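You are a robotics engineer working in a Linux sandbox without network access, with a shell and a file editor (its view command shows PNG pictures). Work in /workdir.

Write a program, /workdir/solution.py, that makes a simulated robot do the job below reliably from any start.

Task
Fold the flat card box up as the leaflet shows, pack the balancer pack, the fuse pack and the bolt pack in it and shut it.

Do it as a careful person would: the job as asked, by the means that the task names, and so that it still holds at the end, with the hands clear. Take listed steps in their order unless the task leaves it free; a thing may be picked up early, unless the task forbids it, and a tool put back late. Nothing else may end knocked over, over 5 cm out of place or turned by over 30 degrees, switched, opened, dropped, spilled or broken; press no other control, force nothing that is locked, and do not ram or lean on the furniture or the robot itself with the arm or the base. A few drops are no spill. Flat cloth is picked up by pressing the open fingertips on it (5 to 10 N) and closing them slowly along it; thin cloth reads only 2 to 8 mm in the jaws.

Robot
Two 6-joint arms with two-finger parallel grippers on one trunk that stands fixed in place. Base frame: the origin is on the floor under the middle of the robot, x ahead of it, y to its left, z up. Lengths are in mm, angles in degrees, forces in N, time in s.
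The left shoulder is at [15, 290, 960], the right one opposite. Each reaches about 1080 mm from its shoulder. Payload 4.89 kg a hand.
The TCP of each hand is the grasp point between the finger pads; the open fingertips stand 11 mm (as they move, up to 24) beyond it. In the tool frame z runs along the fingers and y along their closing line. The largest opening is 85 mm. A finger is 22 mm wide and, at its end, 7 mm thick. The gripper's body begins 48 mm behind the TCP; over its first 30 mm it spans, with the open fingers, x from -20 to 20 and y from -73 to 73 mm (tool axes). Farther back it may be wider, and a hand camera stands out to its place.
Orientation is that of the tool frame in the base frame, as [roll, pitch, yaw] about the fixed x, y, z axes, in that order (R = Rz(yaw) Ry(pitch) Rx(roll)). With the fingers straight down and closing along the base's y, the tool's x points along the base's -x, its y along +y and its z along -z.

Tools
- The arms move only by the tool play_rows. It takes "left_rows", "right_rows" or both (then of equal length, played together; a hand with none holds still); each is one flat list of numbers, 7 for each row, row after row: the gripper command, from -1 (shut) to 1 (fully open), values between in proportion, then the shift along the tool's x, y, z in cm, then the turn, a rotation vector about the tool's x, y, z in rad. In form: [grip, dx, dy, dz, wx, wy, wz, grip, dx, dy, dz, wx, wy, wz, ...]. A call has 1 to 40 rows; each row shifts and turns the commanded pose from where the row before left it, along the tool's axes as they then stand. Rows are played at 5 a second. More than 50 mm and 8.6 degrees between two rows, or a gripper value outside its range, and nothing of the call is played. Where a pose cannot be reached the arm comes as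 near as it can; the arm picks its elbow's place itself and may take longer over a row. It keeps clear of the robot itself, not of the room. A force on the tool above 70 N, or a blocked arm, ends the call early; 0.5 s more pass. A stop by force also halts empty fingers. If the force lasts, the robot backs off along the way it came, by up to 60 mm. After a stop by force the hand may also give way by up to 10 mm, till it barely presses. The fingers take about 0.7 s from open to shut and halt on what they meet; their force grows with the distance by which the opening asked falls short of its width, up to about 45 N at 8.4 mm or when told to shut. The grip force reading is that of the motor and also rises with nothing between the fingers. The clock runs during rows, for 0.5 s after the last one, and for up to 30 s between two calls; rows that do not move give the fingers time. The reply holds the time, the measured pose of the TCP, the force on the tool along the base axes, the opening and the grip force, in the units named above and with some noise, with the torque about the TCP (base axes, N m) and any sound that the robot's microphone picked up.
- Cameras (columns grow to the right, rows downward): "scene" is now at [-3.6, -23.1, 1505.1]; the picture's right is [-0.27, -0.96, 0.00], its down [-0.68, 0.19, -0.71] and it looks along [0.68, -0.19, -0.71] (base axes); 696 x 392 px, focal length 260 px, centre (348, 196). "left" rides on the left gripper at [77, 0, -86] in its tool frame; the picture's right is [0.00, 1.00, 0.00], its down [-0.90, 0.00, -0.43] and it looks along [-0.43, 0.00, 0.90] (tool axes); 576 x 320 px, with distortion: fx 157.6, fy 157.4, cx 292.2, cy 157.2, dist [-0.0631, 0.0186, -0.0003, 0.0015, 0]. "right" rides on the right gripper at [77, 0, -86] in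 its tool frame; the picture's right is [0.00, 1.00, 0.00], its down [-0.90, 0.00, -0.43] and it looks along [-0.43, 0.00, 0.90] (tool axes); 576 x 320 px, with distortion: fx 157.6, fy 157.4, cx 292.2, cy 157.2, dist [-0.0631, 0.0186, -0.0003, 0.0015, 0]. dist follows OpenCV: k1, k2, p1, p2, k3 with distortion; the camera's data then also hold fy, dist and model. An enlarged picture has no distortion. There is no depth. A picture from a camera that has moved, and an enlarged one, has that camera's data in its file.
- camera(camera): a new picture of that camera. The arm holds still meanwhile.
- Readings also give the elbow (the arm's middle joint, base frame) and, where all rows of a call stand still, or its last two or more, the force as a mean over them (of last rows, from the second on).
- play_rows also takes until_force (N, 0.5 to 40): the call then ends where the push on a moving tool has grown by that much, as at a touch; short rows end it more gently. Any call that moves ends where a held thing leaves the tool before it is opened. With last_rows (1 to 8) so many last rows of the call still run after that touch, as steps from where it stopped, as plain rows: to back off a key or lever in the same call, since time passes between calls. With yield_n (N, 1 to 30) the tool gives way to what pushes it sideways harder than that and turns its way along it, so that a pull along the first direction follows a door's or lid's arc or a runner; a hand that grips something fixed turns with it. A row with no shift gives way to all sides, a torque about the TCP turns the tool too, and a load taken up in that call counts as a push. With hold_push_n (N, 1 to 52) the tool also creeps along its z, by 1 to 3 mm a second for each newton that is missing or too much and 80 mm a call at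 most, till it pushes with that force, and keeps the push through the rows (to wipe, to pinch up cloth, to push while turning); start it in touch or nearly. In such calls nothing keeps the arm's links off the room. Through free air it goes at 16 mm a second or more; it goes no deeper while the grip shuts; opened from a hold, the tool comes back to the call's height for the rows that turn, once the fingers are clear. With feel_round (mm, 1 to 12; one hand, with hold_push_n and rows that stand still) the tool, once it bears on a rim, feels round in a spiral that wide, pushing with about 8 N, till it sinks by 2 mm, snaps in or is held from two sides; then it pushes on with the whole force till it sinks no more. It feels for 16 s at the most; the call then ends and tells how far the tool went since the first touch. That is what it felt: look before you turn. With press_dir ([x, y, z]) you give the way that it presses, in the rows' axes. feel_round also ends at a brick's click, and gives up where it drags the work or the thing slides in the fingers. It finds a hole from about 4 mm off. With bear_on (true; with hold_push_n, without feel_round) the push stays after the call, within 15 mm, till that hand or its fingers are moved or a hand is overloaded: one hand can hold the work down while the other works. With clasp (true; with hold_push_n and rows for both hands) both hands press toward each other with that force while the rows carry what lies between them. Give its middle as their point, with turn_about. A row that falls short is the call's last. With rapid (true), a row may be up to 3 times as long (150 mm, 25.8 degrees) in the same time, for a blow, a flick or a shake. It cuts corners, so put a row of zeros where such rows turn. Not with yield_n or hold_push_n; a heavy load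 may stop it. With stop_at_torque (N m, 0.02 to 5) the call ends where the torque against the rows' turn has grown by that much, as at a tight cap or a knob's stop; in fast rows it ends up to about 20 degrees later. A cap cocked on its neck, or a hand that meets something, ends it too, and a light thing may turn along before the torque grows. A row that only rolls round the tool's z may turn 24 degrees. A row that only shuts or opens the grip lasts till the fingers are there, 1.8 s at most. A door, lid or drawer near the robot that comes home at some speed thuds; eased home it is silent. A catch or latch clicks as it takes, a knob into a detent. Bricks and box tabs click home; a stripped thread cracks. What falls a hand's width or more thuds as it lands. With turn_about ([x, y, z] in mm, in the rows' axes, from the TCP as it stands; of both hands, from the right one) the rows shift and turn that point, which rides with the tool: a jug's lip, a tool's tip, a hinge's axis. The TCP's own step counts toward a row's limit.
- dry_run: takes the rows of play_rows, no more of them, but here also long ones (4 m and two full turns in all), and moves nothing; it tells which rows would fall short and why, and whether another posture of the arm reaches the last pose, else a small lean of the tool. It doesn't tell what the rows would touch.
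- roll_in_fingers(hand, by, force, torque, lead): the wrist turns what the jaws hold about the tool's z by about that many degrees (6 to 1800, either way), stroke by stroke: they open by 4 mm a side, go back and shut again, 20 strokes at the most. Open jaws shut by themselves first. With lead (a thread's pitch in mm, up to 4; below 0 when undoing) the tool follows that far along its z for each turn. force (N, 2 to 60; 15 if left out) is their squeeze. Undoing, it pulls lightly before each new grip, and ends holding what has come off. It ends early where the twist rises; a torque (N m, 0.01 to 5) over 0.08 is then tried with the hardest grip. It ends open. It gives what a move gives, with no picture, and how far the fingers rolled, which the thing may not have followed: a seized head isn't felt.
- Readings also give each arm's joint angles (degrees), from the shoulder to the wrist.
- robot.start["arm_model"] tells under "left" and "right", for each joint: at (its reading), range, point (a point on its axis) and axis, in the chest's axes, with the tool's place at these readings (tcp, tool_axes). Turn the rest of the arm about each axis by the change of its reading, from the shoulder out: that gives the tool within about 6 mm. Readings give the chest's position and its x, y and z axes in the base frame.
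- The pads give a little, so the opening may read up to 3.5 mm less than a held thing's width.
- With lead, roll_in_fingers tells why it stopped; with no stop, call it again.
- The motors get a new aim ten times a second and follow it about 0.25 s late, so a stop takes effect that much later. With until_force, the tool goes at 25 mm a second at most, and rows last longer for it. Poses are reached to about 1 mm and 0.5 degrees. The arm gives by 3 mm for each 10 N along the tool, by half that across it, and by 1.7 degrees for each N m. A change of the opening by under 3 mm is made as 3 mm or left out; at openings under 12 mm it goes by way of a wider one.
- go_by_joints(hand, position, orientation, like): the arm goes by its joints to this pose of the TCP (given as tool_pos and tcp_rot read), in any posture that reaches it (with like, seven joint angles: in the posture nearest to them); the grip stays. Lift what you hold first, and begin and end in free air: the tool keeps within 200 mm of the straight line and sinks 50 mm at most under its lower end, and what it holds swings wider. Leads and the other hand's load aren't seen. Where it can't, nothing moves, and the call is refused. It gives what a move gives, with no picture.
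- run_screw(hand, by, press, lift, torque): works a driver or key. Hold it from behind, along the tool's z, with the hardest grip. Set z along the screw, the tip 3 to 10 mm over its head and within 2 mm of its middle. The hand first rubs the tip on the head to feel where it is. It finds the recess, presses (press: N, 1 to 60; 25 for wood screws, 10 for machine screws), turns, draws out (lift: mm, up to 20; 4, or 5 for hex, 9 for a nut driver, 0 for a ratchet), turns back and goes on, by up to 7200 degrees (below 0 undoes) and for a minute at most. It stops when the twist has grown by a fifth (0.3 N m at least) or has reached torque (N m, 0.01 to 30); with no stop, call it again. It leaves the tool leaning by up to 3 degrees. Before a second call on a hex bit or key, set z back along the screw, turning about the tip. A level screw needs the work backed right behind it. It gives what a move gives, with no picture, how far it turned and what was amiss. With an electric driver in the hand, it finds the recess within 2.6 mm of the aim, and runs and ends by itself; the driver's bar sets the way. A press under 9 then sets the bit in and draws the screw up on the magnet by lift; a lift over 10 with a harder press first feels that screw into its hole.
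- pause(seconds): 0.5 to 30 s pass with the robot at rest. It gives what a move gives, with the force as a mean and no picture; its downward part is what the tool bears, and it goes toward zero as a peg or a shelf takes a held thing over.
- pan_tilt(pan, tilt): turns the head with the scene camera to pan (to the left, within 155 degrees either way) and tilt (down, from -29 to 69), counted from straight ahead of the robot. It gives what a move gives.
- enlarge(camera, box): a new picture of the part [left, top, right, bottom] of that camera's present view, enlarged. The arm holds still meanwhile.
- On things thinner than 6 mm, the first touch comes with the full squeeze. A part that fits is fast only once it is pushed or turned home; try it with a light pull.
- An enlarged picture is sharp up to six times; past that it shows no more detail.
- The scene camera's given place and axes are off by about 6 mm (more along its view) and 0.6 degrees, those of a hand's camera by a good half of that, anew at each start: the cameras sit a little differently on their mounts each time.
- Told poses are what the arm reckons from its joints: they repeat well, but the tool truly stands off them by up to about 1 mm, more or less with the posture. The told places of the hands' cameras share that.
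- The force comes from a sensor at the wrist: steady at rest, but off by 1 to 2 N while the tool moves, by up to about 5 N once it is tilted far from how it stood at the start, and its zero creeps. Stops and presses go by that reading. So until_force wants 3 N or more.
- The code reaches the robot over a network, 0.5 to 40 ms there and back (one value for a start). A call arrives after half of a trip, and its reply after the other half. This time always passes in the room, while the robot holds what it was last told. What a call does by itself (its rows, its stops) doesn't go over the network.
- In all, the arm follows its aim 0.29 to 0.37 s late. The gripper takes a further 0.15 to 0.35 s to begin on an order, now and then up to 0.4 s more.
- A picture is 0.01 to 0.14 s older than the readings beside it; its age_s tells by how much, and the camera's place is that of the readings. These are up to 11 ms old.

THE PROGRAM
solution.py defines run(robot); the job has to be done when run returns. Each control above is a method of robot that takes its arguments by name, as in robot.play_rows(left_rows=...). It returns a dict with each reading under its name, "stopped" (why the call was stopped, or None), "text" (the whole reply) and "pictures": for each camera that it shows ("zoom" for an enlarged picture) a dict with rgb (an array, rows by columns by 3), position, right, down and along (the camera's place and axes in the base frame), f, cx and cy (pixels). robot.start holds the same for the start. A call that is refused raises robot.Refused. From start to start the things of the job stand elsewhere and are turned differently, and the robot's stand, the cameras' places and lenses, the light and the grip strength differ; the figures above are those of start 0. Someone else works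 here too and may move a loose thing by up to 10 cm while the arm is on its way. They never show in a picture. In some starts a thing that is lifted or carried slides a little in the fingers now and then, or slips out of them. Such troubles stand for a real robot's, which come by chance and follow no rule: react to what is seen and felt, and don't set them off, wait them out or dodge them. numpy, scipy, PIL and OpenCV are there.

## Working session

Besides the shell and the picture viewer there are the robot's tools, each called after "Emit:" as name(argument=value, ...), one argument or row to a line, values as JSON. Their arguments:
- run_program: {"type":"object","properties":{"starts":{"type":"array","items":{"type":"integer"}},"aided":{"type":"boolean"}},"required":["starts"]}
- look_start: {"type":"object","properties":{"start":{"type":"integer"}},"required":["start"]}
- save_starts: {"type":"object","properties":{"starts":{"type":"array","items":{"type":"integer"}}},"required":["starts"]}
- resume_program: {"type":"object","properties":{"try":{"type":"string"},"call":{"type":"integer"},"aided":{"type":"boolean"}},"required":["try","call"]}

Start 0 reads:
time_s: 0.0
left_tool_pos: [550.5, 108.5, 1079.4]
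left_tcp_rot: [-179.9, 0.0, -179.9]
left_ft_force: [0.0, 0.0, 0.0]
left_wrist_torque: [0.0, 0.0, 0.0]
left_gripper_width: 85.2
left_gripper_force: 0.2
left_joint angles: [19.1, 10.5, 0.0, 87.8, 98.3, 89.9, 19.1]
left_elbow: [131.1, 388.2, 1378.0]
right_tool_pos: [511.8, -397.0, 1005.3]
right_tcp_rot: [-180.0, 0.0, -180.0]
right_ft_force: [0.0, 0.0, 0.0]
right_wrist_torque: [0.0, 0.0, 0.0]
right_gripper_width: 85.2
right_gripper_force: 0.0
right_joint angles: [-14.4, -4.8, 0.0, 115.1, 110.3, 90.0, -14.4]
right_elbow: [26.9, -404.1, 1383.9]
chest position: [-0.1, 0.1, 960.1]
chest axes: [[1.0, 0.0, 0.0], [0.0, 1.0, 0.0], [0.0, 0.0, 1.0]]
head pan, tilt: [-15.7, 44.9]
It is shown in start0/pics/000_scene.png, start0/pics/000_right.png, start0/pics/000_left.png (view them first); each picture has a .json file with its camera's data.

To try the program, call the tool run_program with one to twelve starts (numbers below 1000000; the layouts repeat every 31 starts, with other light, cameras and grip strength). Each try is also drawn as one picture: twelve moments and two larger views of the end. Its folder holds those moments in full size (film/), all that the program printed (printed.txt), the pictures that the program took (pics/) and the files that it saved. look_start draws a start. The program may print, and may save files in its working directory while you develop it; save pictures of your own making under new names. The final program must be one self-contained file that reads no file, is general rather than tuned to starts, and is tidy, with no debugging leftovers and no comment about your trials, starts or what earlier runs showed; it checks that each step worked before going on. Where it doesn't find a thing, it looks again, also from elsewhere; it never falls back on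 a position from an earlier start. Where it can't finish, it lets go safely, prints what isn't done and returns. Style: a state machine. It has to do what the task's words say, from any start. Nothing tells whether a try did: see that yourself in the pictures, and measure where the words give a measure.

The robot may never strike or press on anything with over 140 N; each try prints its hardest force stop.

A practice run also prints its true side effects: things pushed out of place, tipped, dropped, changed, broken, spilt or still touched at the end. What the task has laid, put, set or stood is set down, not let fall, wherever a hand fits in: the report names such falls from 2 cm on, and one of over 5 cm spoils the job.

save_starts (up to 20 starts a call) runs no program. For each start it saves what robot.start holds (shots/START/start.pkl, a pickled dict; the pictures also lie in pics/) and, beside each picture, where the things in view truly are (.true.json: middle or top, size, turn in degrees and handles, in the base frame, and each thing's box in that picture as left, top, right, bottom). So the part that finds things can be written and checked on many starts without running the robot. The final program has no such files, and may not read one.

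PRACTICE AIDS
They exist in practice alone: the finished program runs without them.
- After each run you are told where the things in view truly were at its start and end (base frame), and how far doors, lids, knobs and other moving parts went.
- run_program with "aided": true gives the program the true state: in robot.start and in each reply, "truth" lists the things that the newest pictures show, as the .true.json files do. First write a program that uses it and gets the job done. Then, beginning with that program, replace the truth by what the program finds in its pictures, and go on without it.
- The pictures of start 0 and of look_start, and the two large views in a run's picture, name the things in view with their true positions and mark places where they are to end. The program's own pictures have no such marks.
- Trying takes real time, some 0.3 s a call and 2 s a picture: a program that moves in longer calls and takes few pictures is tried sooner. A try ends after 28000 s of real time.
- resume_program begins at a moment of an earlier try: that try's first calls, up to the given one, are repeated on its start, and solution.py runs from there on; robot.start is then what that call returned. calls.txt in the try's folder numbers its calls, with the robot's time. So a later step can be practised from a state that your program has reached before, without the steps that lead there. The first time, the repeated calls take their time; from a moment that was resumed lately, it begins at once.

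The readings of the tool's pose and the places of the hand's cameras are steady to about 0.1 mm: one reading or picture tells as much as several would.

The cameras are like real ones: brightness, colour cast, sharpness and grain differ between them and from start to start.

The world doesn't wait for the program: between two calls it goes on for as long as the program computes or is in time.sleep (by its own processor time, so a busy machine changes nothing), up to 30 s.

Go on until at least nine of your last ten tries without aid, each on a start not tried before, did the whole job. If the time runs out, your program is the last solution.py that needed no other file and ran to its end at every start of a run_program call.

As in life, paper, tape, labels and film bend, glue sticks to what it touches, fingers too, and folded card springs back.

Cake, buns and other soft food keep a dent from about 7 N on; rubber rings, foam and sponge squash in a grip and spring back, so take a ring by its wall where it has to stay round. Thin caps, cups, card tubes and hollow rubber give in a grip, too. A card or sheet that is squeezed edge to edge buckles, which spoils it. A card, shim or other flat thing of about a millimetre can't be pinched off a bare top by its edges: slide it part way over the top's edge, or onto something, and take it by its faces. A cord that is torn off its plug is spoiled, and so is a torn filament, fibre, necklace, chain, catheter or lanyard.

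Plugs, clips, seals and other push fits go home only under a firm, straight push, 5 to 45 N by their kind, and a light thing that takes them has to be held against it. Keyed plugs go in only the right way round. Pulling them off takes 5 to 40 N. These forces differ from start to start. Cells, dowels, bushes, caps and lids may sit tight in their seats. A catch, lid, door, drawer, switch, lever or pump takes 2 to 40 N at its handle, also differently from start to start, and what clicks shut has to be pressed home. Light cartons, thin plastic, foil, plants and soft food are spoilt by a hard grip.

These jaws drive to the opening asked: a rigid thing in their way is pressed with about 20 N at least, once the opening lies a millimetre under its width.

```bash
cd /workdir; ls -laR . | head -50; cat start0/pics/*.json; nproc; free -g; python3 -V
```

```text
.:
total 16
drwxr-xr-x  4 agent agent 4096 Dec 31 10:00 .
drwxr-xr-x 22 root  root  4096 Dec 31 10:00 ..
drwxr-xr-x  2 agent agent 4096 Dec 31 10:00 pics
drwxr-xr-x  3 agent agent 4096 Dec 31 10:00 start0

./pics:
total 8
drwxr-xr-x 2 agent agent 4096 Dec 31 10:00 .
drwxr-xr-x 4 agent agent 4096 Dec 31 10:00 ..

./start0:
total 12
drwxr-xr-x 3 agent agent 4096 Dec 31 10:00 .
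drwxr-xr-x 4 agent agent 4096 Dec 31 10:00 ..
drwxr-xr-x 2 agent agent 4096 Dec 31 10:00 pics

./start0/pics:
total 904
drwxr-xr-x 2 agent agent   4096 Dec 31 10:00 .
drwxr-xr-x 3 agent agent   4096 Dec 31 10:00 ..
-rw-r--r-- 1 agent agent    272 Jan  1  1970 000_left.json
-rw-r--r-- 1 agent agent 242620 Jan  1  1970 000_left.png
-rw-r--r-- 1 agent agent    272 Jan  1  1970 000_right.json
-rw-r--r-- 1 agent agent 240565 Jan  1  1970 000_right.png
-rw-r--r-- 1 agent agent    196 Jan  1  1970 000_scene.json
-rw-r--r-- 1 agent agent 417672 Jan  1  1970 000_scene.png
{"position": [473.8, 107.8, 1165.3], "right": [-0.003, 1.0, -0.0007], "down": [0.9019, 0.0031, 0.4319], "along": [0.4319, 0.0006, -0.9019], "f": 157.6, "cx": 292.2, "cy": 157.2, "fy": 157.4, "dist": [-0.0631, 0.0186, -0.0003, 0.0015, 0], "model": "radial", "age_s": 0.029}{"position": [435.7, -397.0, 1091.6], "right": [-0.002, 1.0, 0.0011], "down": [0.9019, 0.0013, 0.4318], "along": [0.4318, 0.0019, -0.9019], "f": 157.6, "cx": 292.2, "cy": 157.2, "fy": 157.4, "dist": [-0.0631, 0.0186, -0.0003, 0.0015, 0], "model": "radial", "age_s": 0.022}{"position": [-3.6, -23.1, 1505.1], "right": [-0.2702, -0.9628, 0.0], "down": [-0.6793, 0.1906, -0.7087], "along": [0.6824, -0.1915, -0.7055], "f": 259.9, "cx": 348.0, "cy": 196.0, "age_s": 0.041}2
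               total        used        free      shared  buff/cache   available
Mem:               3           0           3           0           0           3
Swap:              0           0           0
Python 3.13.15
```

View /workdir/start0/pics/000_scene.png

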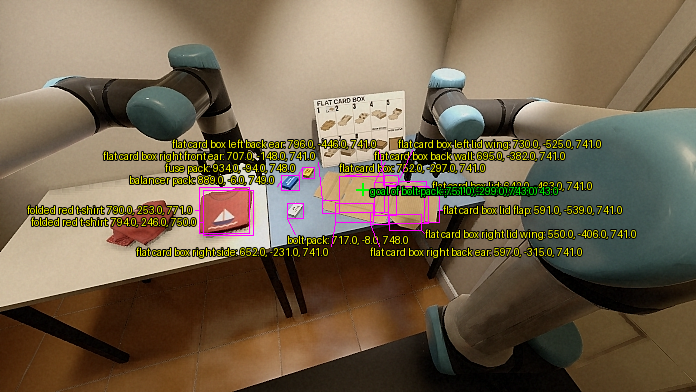

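View /workdir/start0/pics/000_right.png

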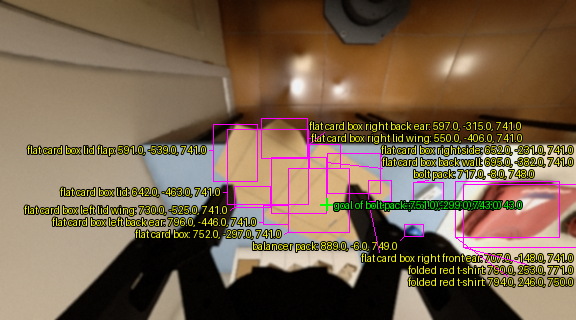

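View /workdir/start0/pics/000_left.png

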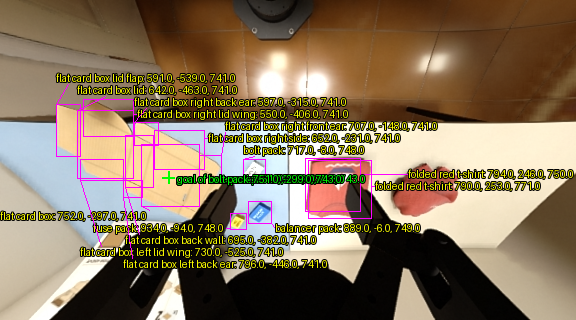

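Emit:
save_starts(
  starts=[0,1,2,3,4,5,6,7,8,9,10,11,12,13,14,15,16,17,18,19],
)

```text
shots/0: start.pkl, pics/000_scene.true.json, pics/000_right.true.json, pics/000_left.true.json
shots/1: start.pkl, pics/000_scene.true.json, pics/000_right.true.json, pics/000_left.true.json
shots/2: start.pkl, pics/000_scene.true.json, pics/000_right.true.json, pics/000_left.true.json
shots/3: start.pkl, pics/000_scene.true.json, pics/000_right.true.json, pics/000_left.true.json
shots/4: start.pkl, pics/000_scene.true.json, pics/000_right.true.json, pics/000_left.true.json
shots/5: start.pkl, pics/000_scene.true.json, pics/000_right.true.json, pics/000_left.true.json
shots/6: start.pkl, pics/000_scene.true.json, pics/000_right.true.json, pics/000_left.true.json
shots/7: start.pkl, pics/000_scene.true.json, pics/000_right.true.json, pics/000_left.true.json
shots/8: start.pkl, pics/000_scene.true.json, pics/000_right.true.json, pics/000_left.true.json
shots/9: start.pkl, pics/000_scene.true.json, pics/000_right.true.json, pics/000_left.true.json
shots/10: start.pkl, pics/000_scene.true.json, pics/000_right.true.json, pics/000_left.true.json
shots/11: start.pkl, pics/000_scene.true.json, pics/000_right.true.json, pics/000_left.true.json
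shots/12: start.pkl, pics/000_scene.true.json, pics/000_right.true.json, pics/000_left.true.json
shots/13: start.pkl, pics/000_scene.true.json, pics/000_right.true.json, pics/000_left.true.json
shots/14: start.pkl, pics/000_scene.true.json, pics/000_right.true.json, pics/000_left.true.json
shots/15: start.pkl, pics/000_scene.true.json, pics/000_right.true.json, pics/000_left.true.json
shots/16: start.pkl, pics/000_scene.true.json, pics/000_right.true.json, pics/000_left.true.json
shots/17: start.pkl, pics/000_scene.true.json, pics/000_right.true.json, pics/000_left.true.json
shots/18: start.pkl, pics/000_scene.true.json, pics/000_right.true.json, pics/000_left.true.json
shots/19: start.pkl, pics/000_scene.true.json, pics/000_right.true.json, pics/000_left.true.json
```

```bash
cd /workdir; cat > solution.py <<'EOF'
import pickle
def run(robot):
    print(robot.start.keys())
    print(robot.start["text"])
    r = robot.enlarge(camera="scene", box=[305, 85, 415, 170])
    print(r["text"])
    r = robot.enlarge(camera="scene", box=[305, 85, 365, 135])
    r = robot.enlarge(camera="scene", box=[355, 85, 415, 135])
    r = robot.enlarge(camera="scene", box=[305, 125, 365, 175])
    r = robot.enlarge(camera="scene", box=[355, 125, 415, 175])
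    r = robot.enlarge(camera="scene", box=[300, 160, 450, 240])
    r = robot.enlarge(camera="right", box=[200, 110, 400, 260])
    print(dir(robot))
EOF
```

```text
(no output)
```

Emit:
run_program(
  starts=[0],
  aided=true,
)

```text
start 0: the program ran to its end; ended at 0 s after 7 calls; force stops 0; side effects: none; picture: runs/002_start0/film.png
truly, at the start (base frame, mm): flat card box middle [752.0, -297.0, 741.0], turned 147.0 degrees; balancer pack middle [889.0, -6.0, 749.0], turned 141.0 degrees; flat card box inside top [751.0, -299.0, 743.0], turned 147.0 degrees; fuse pack middle [934.0, -94.0, 748.0], turned -33.0 degrees; bolt pack middle [717.0, -8.0, 748.0], turned 142.0 degrees; flat card box right lid wing middle [550.0, -406.0, 741.0], turned to 0.0 degrees (shut 90.0, open 0.0); flat card box right back ear middle [597.0, -315.0, 741.0], turned to 0.0 degrees (shut 90.0, open 0.0); flat card box lid middle [642.0, -463.0, 741.0], turned to -0.0 degrees (shut 90.0, open 0.0); flat card box lid flap middle [591.0, -539.0, 741.0], turned to 0.0 degrees (shut 90.0, open 0.0); flat card box back wall middle [695.0, -382.0, 741.0], turned to -0.0 degrees (shut 90.0, open 0.0); flat card box right side middle [652.0, -231.0, 741.0], turned to 0.0 degrees (shut 90.0, open 0.0); flat card box left lid wing middle [730.0, -525.0, 741.0], turned to 0.0 degrees (shut 90.0, open 0.0); flat card box left back ear middle [796.0, -446.0, 741.0], turned to 0.0 degrees (shut 90.0, open 0.0); flat card box right front ear middle [707.0, -148.0, 741.0], turned to -0.0 degrees (shut 90.0, open 0.0); folded red t-shirt middle [790.0, 253.0, 771.0], turned -89.0 degrees; folded red t-shirt middle [794.0, 246.0, 750.0], turned -91.0 degrees
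truly, at the end (base frame, mm): flat card box middle [752.0, -297.0, 741.0], turned 147.0 degrees; balancer pack middle [889.0, -6.0, 749.0], turned 141.0 degrees; flat card box inside top [751.0, -299.0, 743.0], turned 147.0 degrees; fuse pack middle [934.0, -94.0, 748.0], turned -33.0 degrees; bolt pack middle [717.0, -8.0, 748.0], turned 142.0 degrees; flat card box right lid wing middle [550.0, -406.0, 741.0], turned to 0.0 degrees (shut 90.0, open 0.0); flat card box right back ear middle [597.0, -315.0, 741.0], turned to 0.0 degrees (shut 90.0, open 0.0); flat card box lid middle [642.0, -463.0, 741.0], turned to -0.0 degrees (shut 90.0, open 0.0); flat card box lid flap middle [591.0, -539.0, 741.0], turned to 0.0 degrees (shut 90.0, open 0.0); flat card box back wall middle [695.0, -382.0, 741.0], turned to -0.0 degrees (shut 90.0, open 0.0); flat card box right side middle [652.0, -231.0, 741.0], turned to 0.0 degrees (shut 90.0, open 0.0); flat card box left lid wing middle [730.0, -525.0, 741.0], turned to 0.0 degrees (shut 90.0, open 0.0); flat card box left back ear middle [796.0, -446.0, 741.0], turned to 0.0 degrees (shut 90.0, open 0.0); flat card box right front ear middle [707.0, -148.0, 741.0], turned to -0.0 degrees (shut 90.0, open 0.0); folded red t-shirt middle [790.0, 253.0, 771.0], turned -89.0 degrees; folded red t-shirt middle [794.0, 246.0, 750.0], turned -91.0 degrees
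truly, parts that move: flat card box right lid wing turns from 90 (shut) to 0 (open) degrees: 0 at the start, 0 to 0 on the way, 0 at the end; flat card box right back ear turns from 90 (shut) to 0 (open) degrees: 0 at the start, 0 to 0 on the way, 0 at the end; flat card box lid turns from 90 (shut) to 0 (open) degrees: -0 at the start, -0 to -0 on the way, -0 at the end; flat card box lid flap turns from 90 (shut) to 0 (open) degrees: 0 at the start, 0 to 0 on the way, 0 at the end; flat card box back wall turns from 90 (shut) to 0 (open) degrees: -0 at the start, -0 to -0 on the way, -0 at the end; flat card box right side turns from 90 (shut) to 0 (open) degrees: 0 at the start, 0 to 0 on the way, 0 at the end; flat card box left lid wing turns from 90 (shut) to 0 (open) degrees: 0 at the start, 0 to 0 on the way, 0 at the end; flat card box left back ear turns from 90 (shut) to 0 (open) degrees: 0 at the start, 0 to 0 on the way, 0 at the end
dict_keys(['stopped', 'text', 'time_s', 'left_tool_pos', 'left_tcp_rot', 'left_ft_force', 'left_wrist_torque', 'left_gripper_width', 'left_gripper_force', 'left_joint angles', 'left_elbow', 'right_tool_pos', 'right_tcp_rot', 'right_ft_force', 'right_wrist_torque', 'right_gripper_width', 'right_gripper_force', 'right_joint angles', 'right_elbow', 'chest position', 'chest axes', 'head pan, tilt', 'truth', 'pictures', 'arm_model'])
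time_s: 0.0
left_tool_pos: [550.5, 108.5, 1079.4]
left_tcp_rot: [-179.9, 0.0, -179.9]
left_ft_force: [0.0, 0.0, 0.0]
left_wrist_torque: [0.0, 0.0, 0.0]
left_gripper_width: 85.2
left_gripper_force: 0.2
left_joint angles: [19.1, 10.5, 0.0, 87.8, 98.3, 89.9, 19.1]
left_elbow: [131.1, 388.2, 1378.0]
right_tool_pos: [511.8, -397.0, 1005.3]
right_tcp_rot: [-180.0, 0.0, -180.0]
right_ft_force: [0.0, 0.0, 0.0]
right_wrist_torque: [0.0, 0.0, 0.0]
right_gripper_width: 85.2
right_gripper_force: 0.0
right_joint angles: [-14.4, -4.8, 0.0, 115.1, 110.3, 90.0, -14.4]
right_elbow: [26.9, -404.1, 1383.9]
chest position: [-0.1, 0.1, 960.1]
chest axes: [[1.0, 0.0, 0.0], [0.0, 1.0, 0.0], [0.0, 0.0, 1.0]]
head pan, tilt: [-15.7, 44.9]
4.61 times; it has an f, cx and cy of its own
['Refused', '__class__', '__copy__', '__deepcopy__', '__delattr__', '__dict__', '__dir__', '__doc__', '__eq__', '__firstlineno__', '__format__', '__ge__', '__getattr__', '__getattribute__', '__getstate__', '__gt__', '__hash__', '__init__', '__init_subclass__', '__le__', '__lt__', '__module__', '__ne__', '__new__', '__reduce__', '__reduce_ex__', '__repr__', '__setattr__', '__sizeof__', '__static_attributes__', '__str__', '__subclasshook__', '__weakref__', '_answer', '_n', 'start']
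```

```bash
cd /workdir; ls -R runs/002_start0 shots/0; for f in shots/0/pics/*.true.json; do echo $f; python3 -c "
import json,sys
d=json.load(open('$f'))
if isinstance(d,dict):
    for k,v in d.items():
        if isinstance(v,list):
            print(k)
            for e in v: print('  ',e)
        else: print(k,v)
else:
    for e in d: print(e)
"; done; python3 -c "
import pickle
s=pickle.load(open('shots/0/start.pkl','rb'))
import pprint
pprint.pprint(s['arm_model'])
"
```

```text
runs/002_start0:
calls.txt
film
film.png
pics
printed.txt
solution.py

runs/002_start0/film:
00_0s.png
01_0s.png
02_0s.png
03_0s.png
04_0s.png
05_0s.png
06_0s.png
07_0s.png
08_0s.png
09_0s.png
10_0s.png
11_0s.png

runs/002_start0/pics:
000_left.json
000_left.png
000_right.json
000_right.png
000_scene.json
000_scene.png
001_zoom.json
001_zoom.png
002_zoom.json
002_zoom.png
003_zoom.json
003_zoom.png
004_zoom.json
004_zoom.png
005_zoom.json
005_zoom.png
006_zoom.json
006_zoom.png
007_zoom.json
007_zoom.png

shots/0:
pics
start.pkl

shots/0/pics:
000_left.json
000_left.png
000_left.true.json
000_right.json
000_right.png
000_right.true.json
000_scene.json
000_scene.png
000_scene.true.json
shots/0/pics/000_left.true.json
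time_s 0.0
things
   {'name': 'flat card box', 'centre': [752.0, -297.0, 741.0], 'size': [183.0, 148.0, 3.0], 'yaw': 147.0, 'tilt': 0, 'foot_top_z': [740.0, 743.0], 'box': [141, 144, 199, 206]}
   {'name': 'balancer pack', 'centre': [889.0, -6.0, 749.0], 'size': [72.0, 46.0, 18.0], 'yaw': 141.0, 'tilt': 0, 'foot_top_z': [740.0, 758.0], 'box': [248, 201, 271, 223]}
   {'name': 'flat card box inside', 'top': [751.0, -299.0, 743.0], 'size': [156.0, 111.0], 'yaw': 147.0}
   {'name': 'fuse pack', 'centre': [934.0, -94.0, 748.0], 'size': [56.0, 34.0, 17.0], 'yaw': -33.0, 'tilt': 0, 'foot_top_z': [740.0, 757.0], 'box': [230, 213, 246, 229]}
   {'name': 'bolt pack', 'centre': [717.0, -8.0, 748.0], 'size': [60.0, 36.0, 17.0], 'yaw': 142.0, 'tilt': 0, 'foot_top_z': [740.0, 757.0], 'box': [243, 159, 265, 181]}
   {'name': 'flat card box right lid wing', 'centre': [550.0, -406.0, 741.0], 'handles': [[528.0, -407.0, 741.0]], 'moves': 'turns', 'axis': [0.55, 0.83, 0.0], 'pivot': [570.0, -415.0, 741.0], 'now': 0.0, 'shut_open': [90.0, 0.0], 'box': [83, 99, 133, 136]}
   {'name': 'flat card box right back ear', 'centre': [597.0, -315.0, 741.0], 'handles': [[588.0, -336.0, 741.0]], 'moves': 'turns', 'axis': [-0.83, 0.55, 0.0], 'pivot': [613.0, -290.0, 741.0], 'now': 0.0, 'shut_open': [90.0, 0.0], 'box': [134, 122, 158, 145]}
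   {'name': 'flat card box lid', 'centre': [642.0, -463.0, 741.0], 'moves': 'turns', 'axis': [-0.83, 0.55, 0.0], 'pivot': [680.0, -405.0, 741.0], 'now': -0.0, 'shut_open': [90.0, 0.0], 'box': [77, 110, 133, 178]}
   {'name': 'flat card box lid flap', 'centre': [591.0, -539.0, 741.0], 'handles': [[583.0, -553.0, 741.0]], 'moves': 'turns', 'axis': [-0.83, 0.55, 0.0], 'pivot': [604.0, -520.0, 741.0], 'now': 0.0, 'shut_open': [90.0, 0.0], 'box': [56, 104, 80, 156]}
   {'name': 'flat card box back wall', 'centre': [695.0, -382.0, 741.0], 'moves': 'turns', 'axis': [-0.83, 0.55, 0.0], 'pivot': [711.0, -359.0, 741.0], 'now': -0.0, 'shut_open': [90.0, 0.0], 'box': [125, 135, 153, 187]}
   {'name': 'flat card box right side', 'centre': [652.0, -231.0, 741.0], 'moves': 'turns', 'axis': [0.55, 0.83, 0.0], 'pivot': [675.0, -247.0, 741.0], 'now': 0.0, 'shut_open': [90.0, 0.0], 'box': [154, 130, 204, 169]}
   {'name': 'flat card box left lid wing', 'centre': [730.0, -525.0, 741.0], 'handles': [[738.0, -546.0, 741.0]], 'moves': 'turns', 'axis': [-0.55, -0.83, 0.0], 'pivot': [715.0, -511.0, 741.0], 'now': 0.0, 'shut_open': [90.0, 0.0], 'box': [80, 159, 123, 180]}
   {'name': 'flat card box left back ear', 'centre': [796.0, -446.0, 741.0], 'handles': [[774.0, -459.0, 741.0]], 'moves': 'turns', 'axis': [-0.83, 0.55, 0.0], 'pivot': [812.0, -422.0, 741.0], 'now': 0.0, 'shut_open': [90.0, 0.0], 'box': [123, 180, 142, 197]}
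   {'name': 'flat card box right front ear', 'centre': [707.0, -148.0, 741.0], 'handles': [[724.0, -132.0, 741.0]], 'moves': 'turns', 'axis': [0.83, -0.55, 0.0], 'pivot': [691.0, -172.0, 741.0], 'now': -0.0, 'shut_open': [90.0, 0.0], 'box': [199, 155, 221, 177]}
   {'name': 'folded red t-shirt', 'centre': [790.0, 253.0, 771.0], 'size': [189.0, 229.0, 21.0], 'yaw': -89.0, 'tilt': 0, 'foot_top_z': [758.0, 783.0], 'box': [308, 160, 371, 218]}
   {'name': 'folded red t-shirt', 'centre': [794.0, 246.0, 750.0], 'size': [189.0, 229.0, 21.0], 'yaw': -91.0, 'tilt': 0, 'foot_top_z': [738.0, 762.0], 'box': [305, 158, 360, 211]}
shots/0/pics/000_right.true.json
time_s 0.0
things
   {'name': 'flat card box', 'centre': [752.0, -297.0, 741.0], 'size': [183.0, 148.0, 3.0], 'yaw': 147.0, 'tilt': 0, 'foot_top_z': [740.0, 743.0], 'box': [288, 168, 349, 232]}
   {'name': 'balancer pack', 'centre': [889.0, -6.0, 749.0], 'size': [72.0, 46.0, 18.0], 'yaw': 141.0, 'tilt': 0, 'foot_top_z': [740.0, 758.0], 'box': [404, 224, 423, 236]}
   {'name': 'flat card box inside', 'top': [751.0, -299.0, 743.0], 'size': [156.0, 111.0], 'yaw': 147.0}
   {'name': 'fuse pack', 'centre': [934.0, -94.0, 748.0], 'size': [56.0, 34.0, 17.0], 'yaw': -33.0, 'tilt': 0, 'foot_top_z': [740.0, 757.0]}
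   {'name': 'bolt pack', 'centre': [717.0, -8.0, 748.0], 'size': [60.0, 36.0, 17.0], 'yaw': 142.0, 'tilt': 0, 'foot_top_z': [740.0, 757.0], 'box': [413, 182, 443, 206]}
   {'name': 'flat card box right lid wing', 'centre': [550.0, -406.0, 741.0], 'handles': [[528.0, -407.0, 741.0]], 'moves': 'turns', 'axis': [0.55, 0.83, 0.0], 'pivot': [570.0, -415.0, 741.0], 'now': 0.0, 'shut_open': [90.0, 0.0], 'box': [261, 118, 307, 158]}
   {'name': 'flat card box right back ear', 'centre': [597.0, -315.0, 741.0], 'handles': [[588.0, -336.0, 741.0]], 'moves': 'turns', 'axis': [-0.83, 0.55, 0.0], 'pivot': [613.0, -290.0, 741.0], 'now': 0.0, 'shut_open': [90.0, 0.0], 'box': [309, 144, 340, 168]}
   {'name': 'flat card box lid', 'centre': [642.0, -463.0, 741.0], 'moves': 'turns', 'axis': [-0.83, 0.55, 0.0], 'pivot': [680.0, -405.0, 741.0], 'now': -0.0, 'shut_open': [90.0, 0.0], 'box': [227, 129, 308, 204]}
   {'name': 'flat card box lid flap', 'centre': [591.0, -539.0, 741.0], 'handles': [[583.0, -553.0, 741.0]], 'moves': 'turns', 'axis': [-0.83, 0.55, 0.0], 'pivot': [604.0, -520.0, 741.0], 'now': 0.0, 'shut_open': [90.0, 0.0], 'box': [213, 124, 257, 181]}
   {'name': 'flat card box back wall', 'centre': [695.0, -382.0, 741.0], 'moves': 'turns', 'axis': [-0.83, 0.55, 0.0], 'pivot': [711.0, -359.0, 741.0], 'now': -0.0, 'shut_open': [90.0, 0.0], 'box': [271, 157, 326, 213]}
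   {'name': 'flat card box right side', 'centre': [652.0, -231.0, 741.0], 'moves': 'turns', 'axis': [0.55, 0.83, 0.0], 'pivot': [675.0, -247.0, 741.0], 'now': 0.0, 'shut_open': [90.0, 0.0], 'box': [327, 153, 380, 193]}
   {'name': 'flat card box left lid wing', 'centre': [730.0, -525.0, 741.0], 'handles': [[738.0, -546.0, 741.0]], 'moves': 'turns', 'axis': [-0.55, -0.83, 0.0], 'pivot': [715.0, -511.0, 741.0], 'now': 0.0, 'shut_open': [90.0, 0.0], 'box': [234, 186, 270, 207]}
   {'name': 'flat card box left back ear', 'centre': [796.0, -446.0, 741.0], 'handles': [[774.0, -459.0, 741.0]], 'moves': 'turns', 'axis': [-0.83, 0.55, 0.0], 'pivot': [812.0, -422.0, 741.0], 'now': 0.0, 'shut_open': [90.0, 0.0], 'box': [263, 205, 288, 224]}
   {'name': 'flat card box right front ear', 'centre': [707.0, -148.0, 741.0], 'handles': [[724.0, -132.0, 741.0]], 'moves': 'turns', 'axis': [0.83, -0.55, 0.0], 'pivot': [691.0, -172.0, 741.0], 'now': -0.0, 'shut_open': [90.0, 0.0], 'box': [368, 180, 391, 201]}
   {'name': 'folded red t-shirt', 'centre': [790.0, 253.0, 771.0], 'size': [189.0, 229.0, 21.0], 'yaw': -89.0, 'tilt': 0, 'foot_top_z': [758.0, 783.0], 'box': [463, 184, 589, 247]}
   {'name': 'folded red t-shirt', 'centre': [794.0, 246.0, 750.0], 'size': [189.0, 229.0, 21.0], 'yaw': -91.0, 'tilt': 0, 'foot_top_z': [738.0, 762.0], 'box': [455, 181, 559, 237]}
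shots/0/pics/000_scene.true.json
time_s 0.0
things
   {'name': 'flat card box', 'centre': [752.0, -297.0, 741.0], 'size': [183.0, 148.0, 3.0], 'yaw': 147.0, 'tilt': 0, 'foot_top_z': [740.0, 743.0], 'box': [339, 176, 384, 212]}
   {'name': 'balancer pack', 'centre': [889.0, -6.0, 749.0], 'size': [72.0, 46.0, 18.0], 'yaw': 141.0, 'tilt': 0, 'foot_top_z': [740.0, 758.0], 'box': [281, 175, 299, 190]}
   {'name': 'flat card box inside', 'top': [751.0, -299.0, 743.0], 'size': [156.0, 111.0], 'yaw': 147.0}
   {'name': 'fuse pack', 'centre': [934.0, -94.0, 748.0], 'size': [56.0, 34.0, 17.0], 'yaw': -33.0, 'tilt': 0, 'foot_top_z': [740.0, 757.0], 'box': [302, 167, 314, 178]}
   {'name': 'bolt pack', 'centre': [717.0, -8.0, 748.0], 'size': [60.0, 36.0, 17.0], 'yaw': 142.0, 'tilt': 0, 'foot_top_z': [740.0, 757.0], 'box': [287, 203, 303, 218]}
   {'name': 'flat card box right lid wing', 'centre': [550.0, -406.0, 741.0], 'handles': [[528.0, -407.0, 741.0]], 'moves': 'turns', 'axis': [0.55, 0.83, 0.0], 'pivot': [570.0, -415.0, 741.0], 'now': 0.0, 'shut_open': [90.0, 0.0], 'box': [389, 214, 421, 230]}
   {'name': 'flat card box right back ear', 'centre': [597.0, -315.0, 741.0], 'handles': [[588.0, -336.0, 741.0]], 'moves': 'turns', 'axis': [-0.83, 0.55, 0.0], 'pivot': [613.0, -290.0, 741.0], 'now': 0.0, 'shut_open': [90.0, 0.0], 'box': [370, 212, 388, 224]}
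   {'name': 'flat card box lid', 'centre': [642.0, -463.0, 741.0], 'moves': 'turns', 'axis': [-0.83, 0.55, 0.0], 'pivot': [680.0, -405.0, 741.0], 'now': -0.0, 'shut_open': [90.0, 0.0], 'box': [388, 186, 428, 223]}
   {'name': 'flat card box lid flap', 'centre': [591.0, -539.0, 741.0], 'handles': [[583.0, -553.0, 741.0]], 'moves': 'turns', 'axis': [-0.83, 0.55, 0.0], 'pivot': [604.0, -520.0, 741.0], 'now': 0.0, 'shut_open': [90.0, 0.0], 'box': [424, 193, 439, 222]}
   {'name': 'flat card box back wall', 'centre': [695.0, -382.0, 741.0], 'moves': 'turns', 'axis': [-0.83, 0.55, 0.0], 'pivot': [711.0, -359.0, 741.0], 'now': -0.0, 'shut_open': [90.0, 0.0], 'box': [374, 182, 396, 215]}
   {'name': 'flat card box right side', 'centre': [652.0, -231.0, 741.0], 'moves': 'turns', 'axis': [0.55, 0.83, 0.0], 'pivot': [675.0, -247.0, 741.0], 'now': 0.0, 'shut_open': [90.0, 0.0], 'box': [335, 203, 373, 222]}
   {'name': 'flat card box left lid wing', 'centre': [730.0, -525.0, 741.0], 'handles': [[738.0, -546.0, 741.0]], 'moves': 'turns', 'axis': [-0.55, -0.83, 0.0], 'pivot': [715.0, -511.0, 741.0], 'now': 0.0, 'shut_open': [90.0, 0.0], 'box': [398, 181, 426, 192]}
   {'name': 'flat card box left back ear', 'centre': [796.0, -446.0, 741.0], 'handles': [[774.0, -459.0, 741.0]], 'moves': 'turns', 'axis': [-0.83, 0.55, 0.0], 'pivot': [812.0, -422.0, 741.0], 'now': 0.0, 'shut_open': [90.0, 0.0], 'box': [383, 175, 398, 185]}
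   {'name': 'flat card box right front ear', 'centre': [707.0, -148.0, 741.0], 'handles': [[724.0, -132.0, 741.0]], 'moves': 'turns', 'axis': [0.83, -0.55, 0.0], 'pivot': [691.0, -172.0, 741.0], 'now': -0.0, 'shut_open': [90.0, 0.0], 'box': [322, 200, 339, 213]}
   {'name': 'folded red t-shirt', 'centre': [790.0, 253.0, 771.0], 'size': [189.0, 229.0, 21.0], 'yaw': -89.0, 'tilt': 0, 'foot_top_z': [758.0, 783.0], 'box': [199, 187, 249, 233]}
   {'name': 'folded red t-shirt', 'centre': [794.0, 246.0, 750.0], 'size': [189.0, 229.0, 21.0], 'yaw': -91.0, 'tilt': 0, 'foot_top_z': [738.0, 762.0], 'box': [203, 190, 253, 235]}
{'left': {'at': [19.08, 10.45, 0.0, 87.85, 98.33, 89.95, 19.14],
          'axis': [[0.0, 0.0, -1.0],
                   [0.3269, 0.9451, 0.0],
                   [0.0, 0.0, 0.0],
                   [0.3269, 0.9451, 0.0],
                   [-0.3269, -0.9451, 0.0],
                   [0.9451, -0.3269, 0.0006],
                   [-0.0003, 0.001, 1.0]],
          'point': [[60.0, 420.0, 0.0],
                    [14.9, 289.6, 0.0],
                    [14.9, 289.6, 0.0],
                    [130.6, 388.2, 417.9],
                    [497.2, 261.4, 361.4],
                    [455.7, 141.4, 361.4],
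                    [550.2, 108.6, 261.4]],
          'range': [[-170.0, 170.0],
                    [-95.0, 112.0],
                    [0.0, 0.0],
                    [2.0, 164.0],
                    [-66.0, 273.0],
                    [-170.0, 170.0],
                    [-175.0, 175.0]],
          'slides': [False, False, False, False, False, False, False],
          'tcp': [550.2, 108.4, 119.4],
          'tool_axes': [[-1.0, -0.001, -0.0003],
                        [-0.001, 1.0, -0.001],
                        [0.0003, -0.001, -1.0]]},
 'right': {'at': [-14.35, -4.78, 0.0, 115.09, 110.3, 89.97, -14.35],
           'axis': [[0.0, 0.0, 1.0],
                    [0.2479, 0.9688, 0.0],
                    [0.0, 0.0, 0.0],
                    [0.2479, 0.9688, 0.0],
                    [-0.2479, -0.9688, 0.0],
                    [-0.9688, 0.2479, 0.0002],
                    [-0.0001, 0.0006, -1.0]],
           'point': [[60.0, -420.0, 0.0],
                     [94.2, -286.3, 0.0],
                     [94.2, -286.3, 0.0],
                     [27.5, -404.5, 423.5],
                     [383.6, -495.6, 287.4],
                     [415.1, -372.5, 287.4],
                     [512.0, -397.3, 187.4]],
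           'range': [[-170.0, 170.0],
                     [-95.0, 112.0],
                     [0.0, 0.0],
                     [2.0, 164.0],
                     [-66.0, 273.0],
                     [-170.0, 170.0],
                     [-175.0, 175.0]],
           'slides': [False, False, False, False, False, False, False],
           'tcp': [511.9, -397.2, 45.4],
           'tool_axes': [[-1.0, 0.0, 0.0001],
                         [0.0, 1.0, 0.0006],
                         [-0.0001, 0.0006, -1.0]]}}
```

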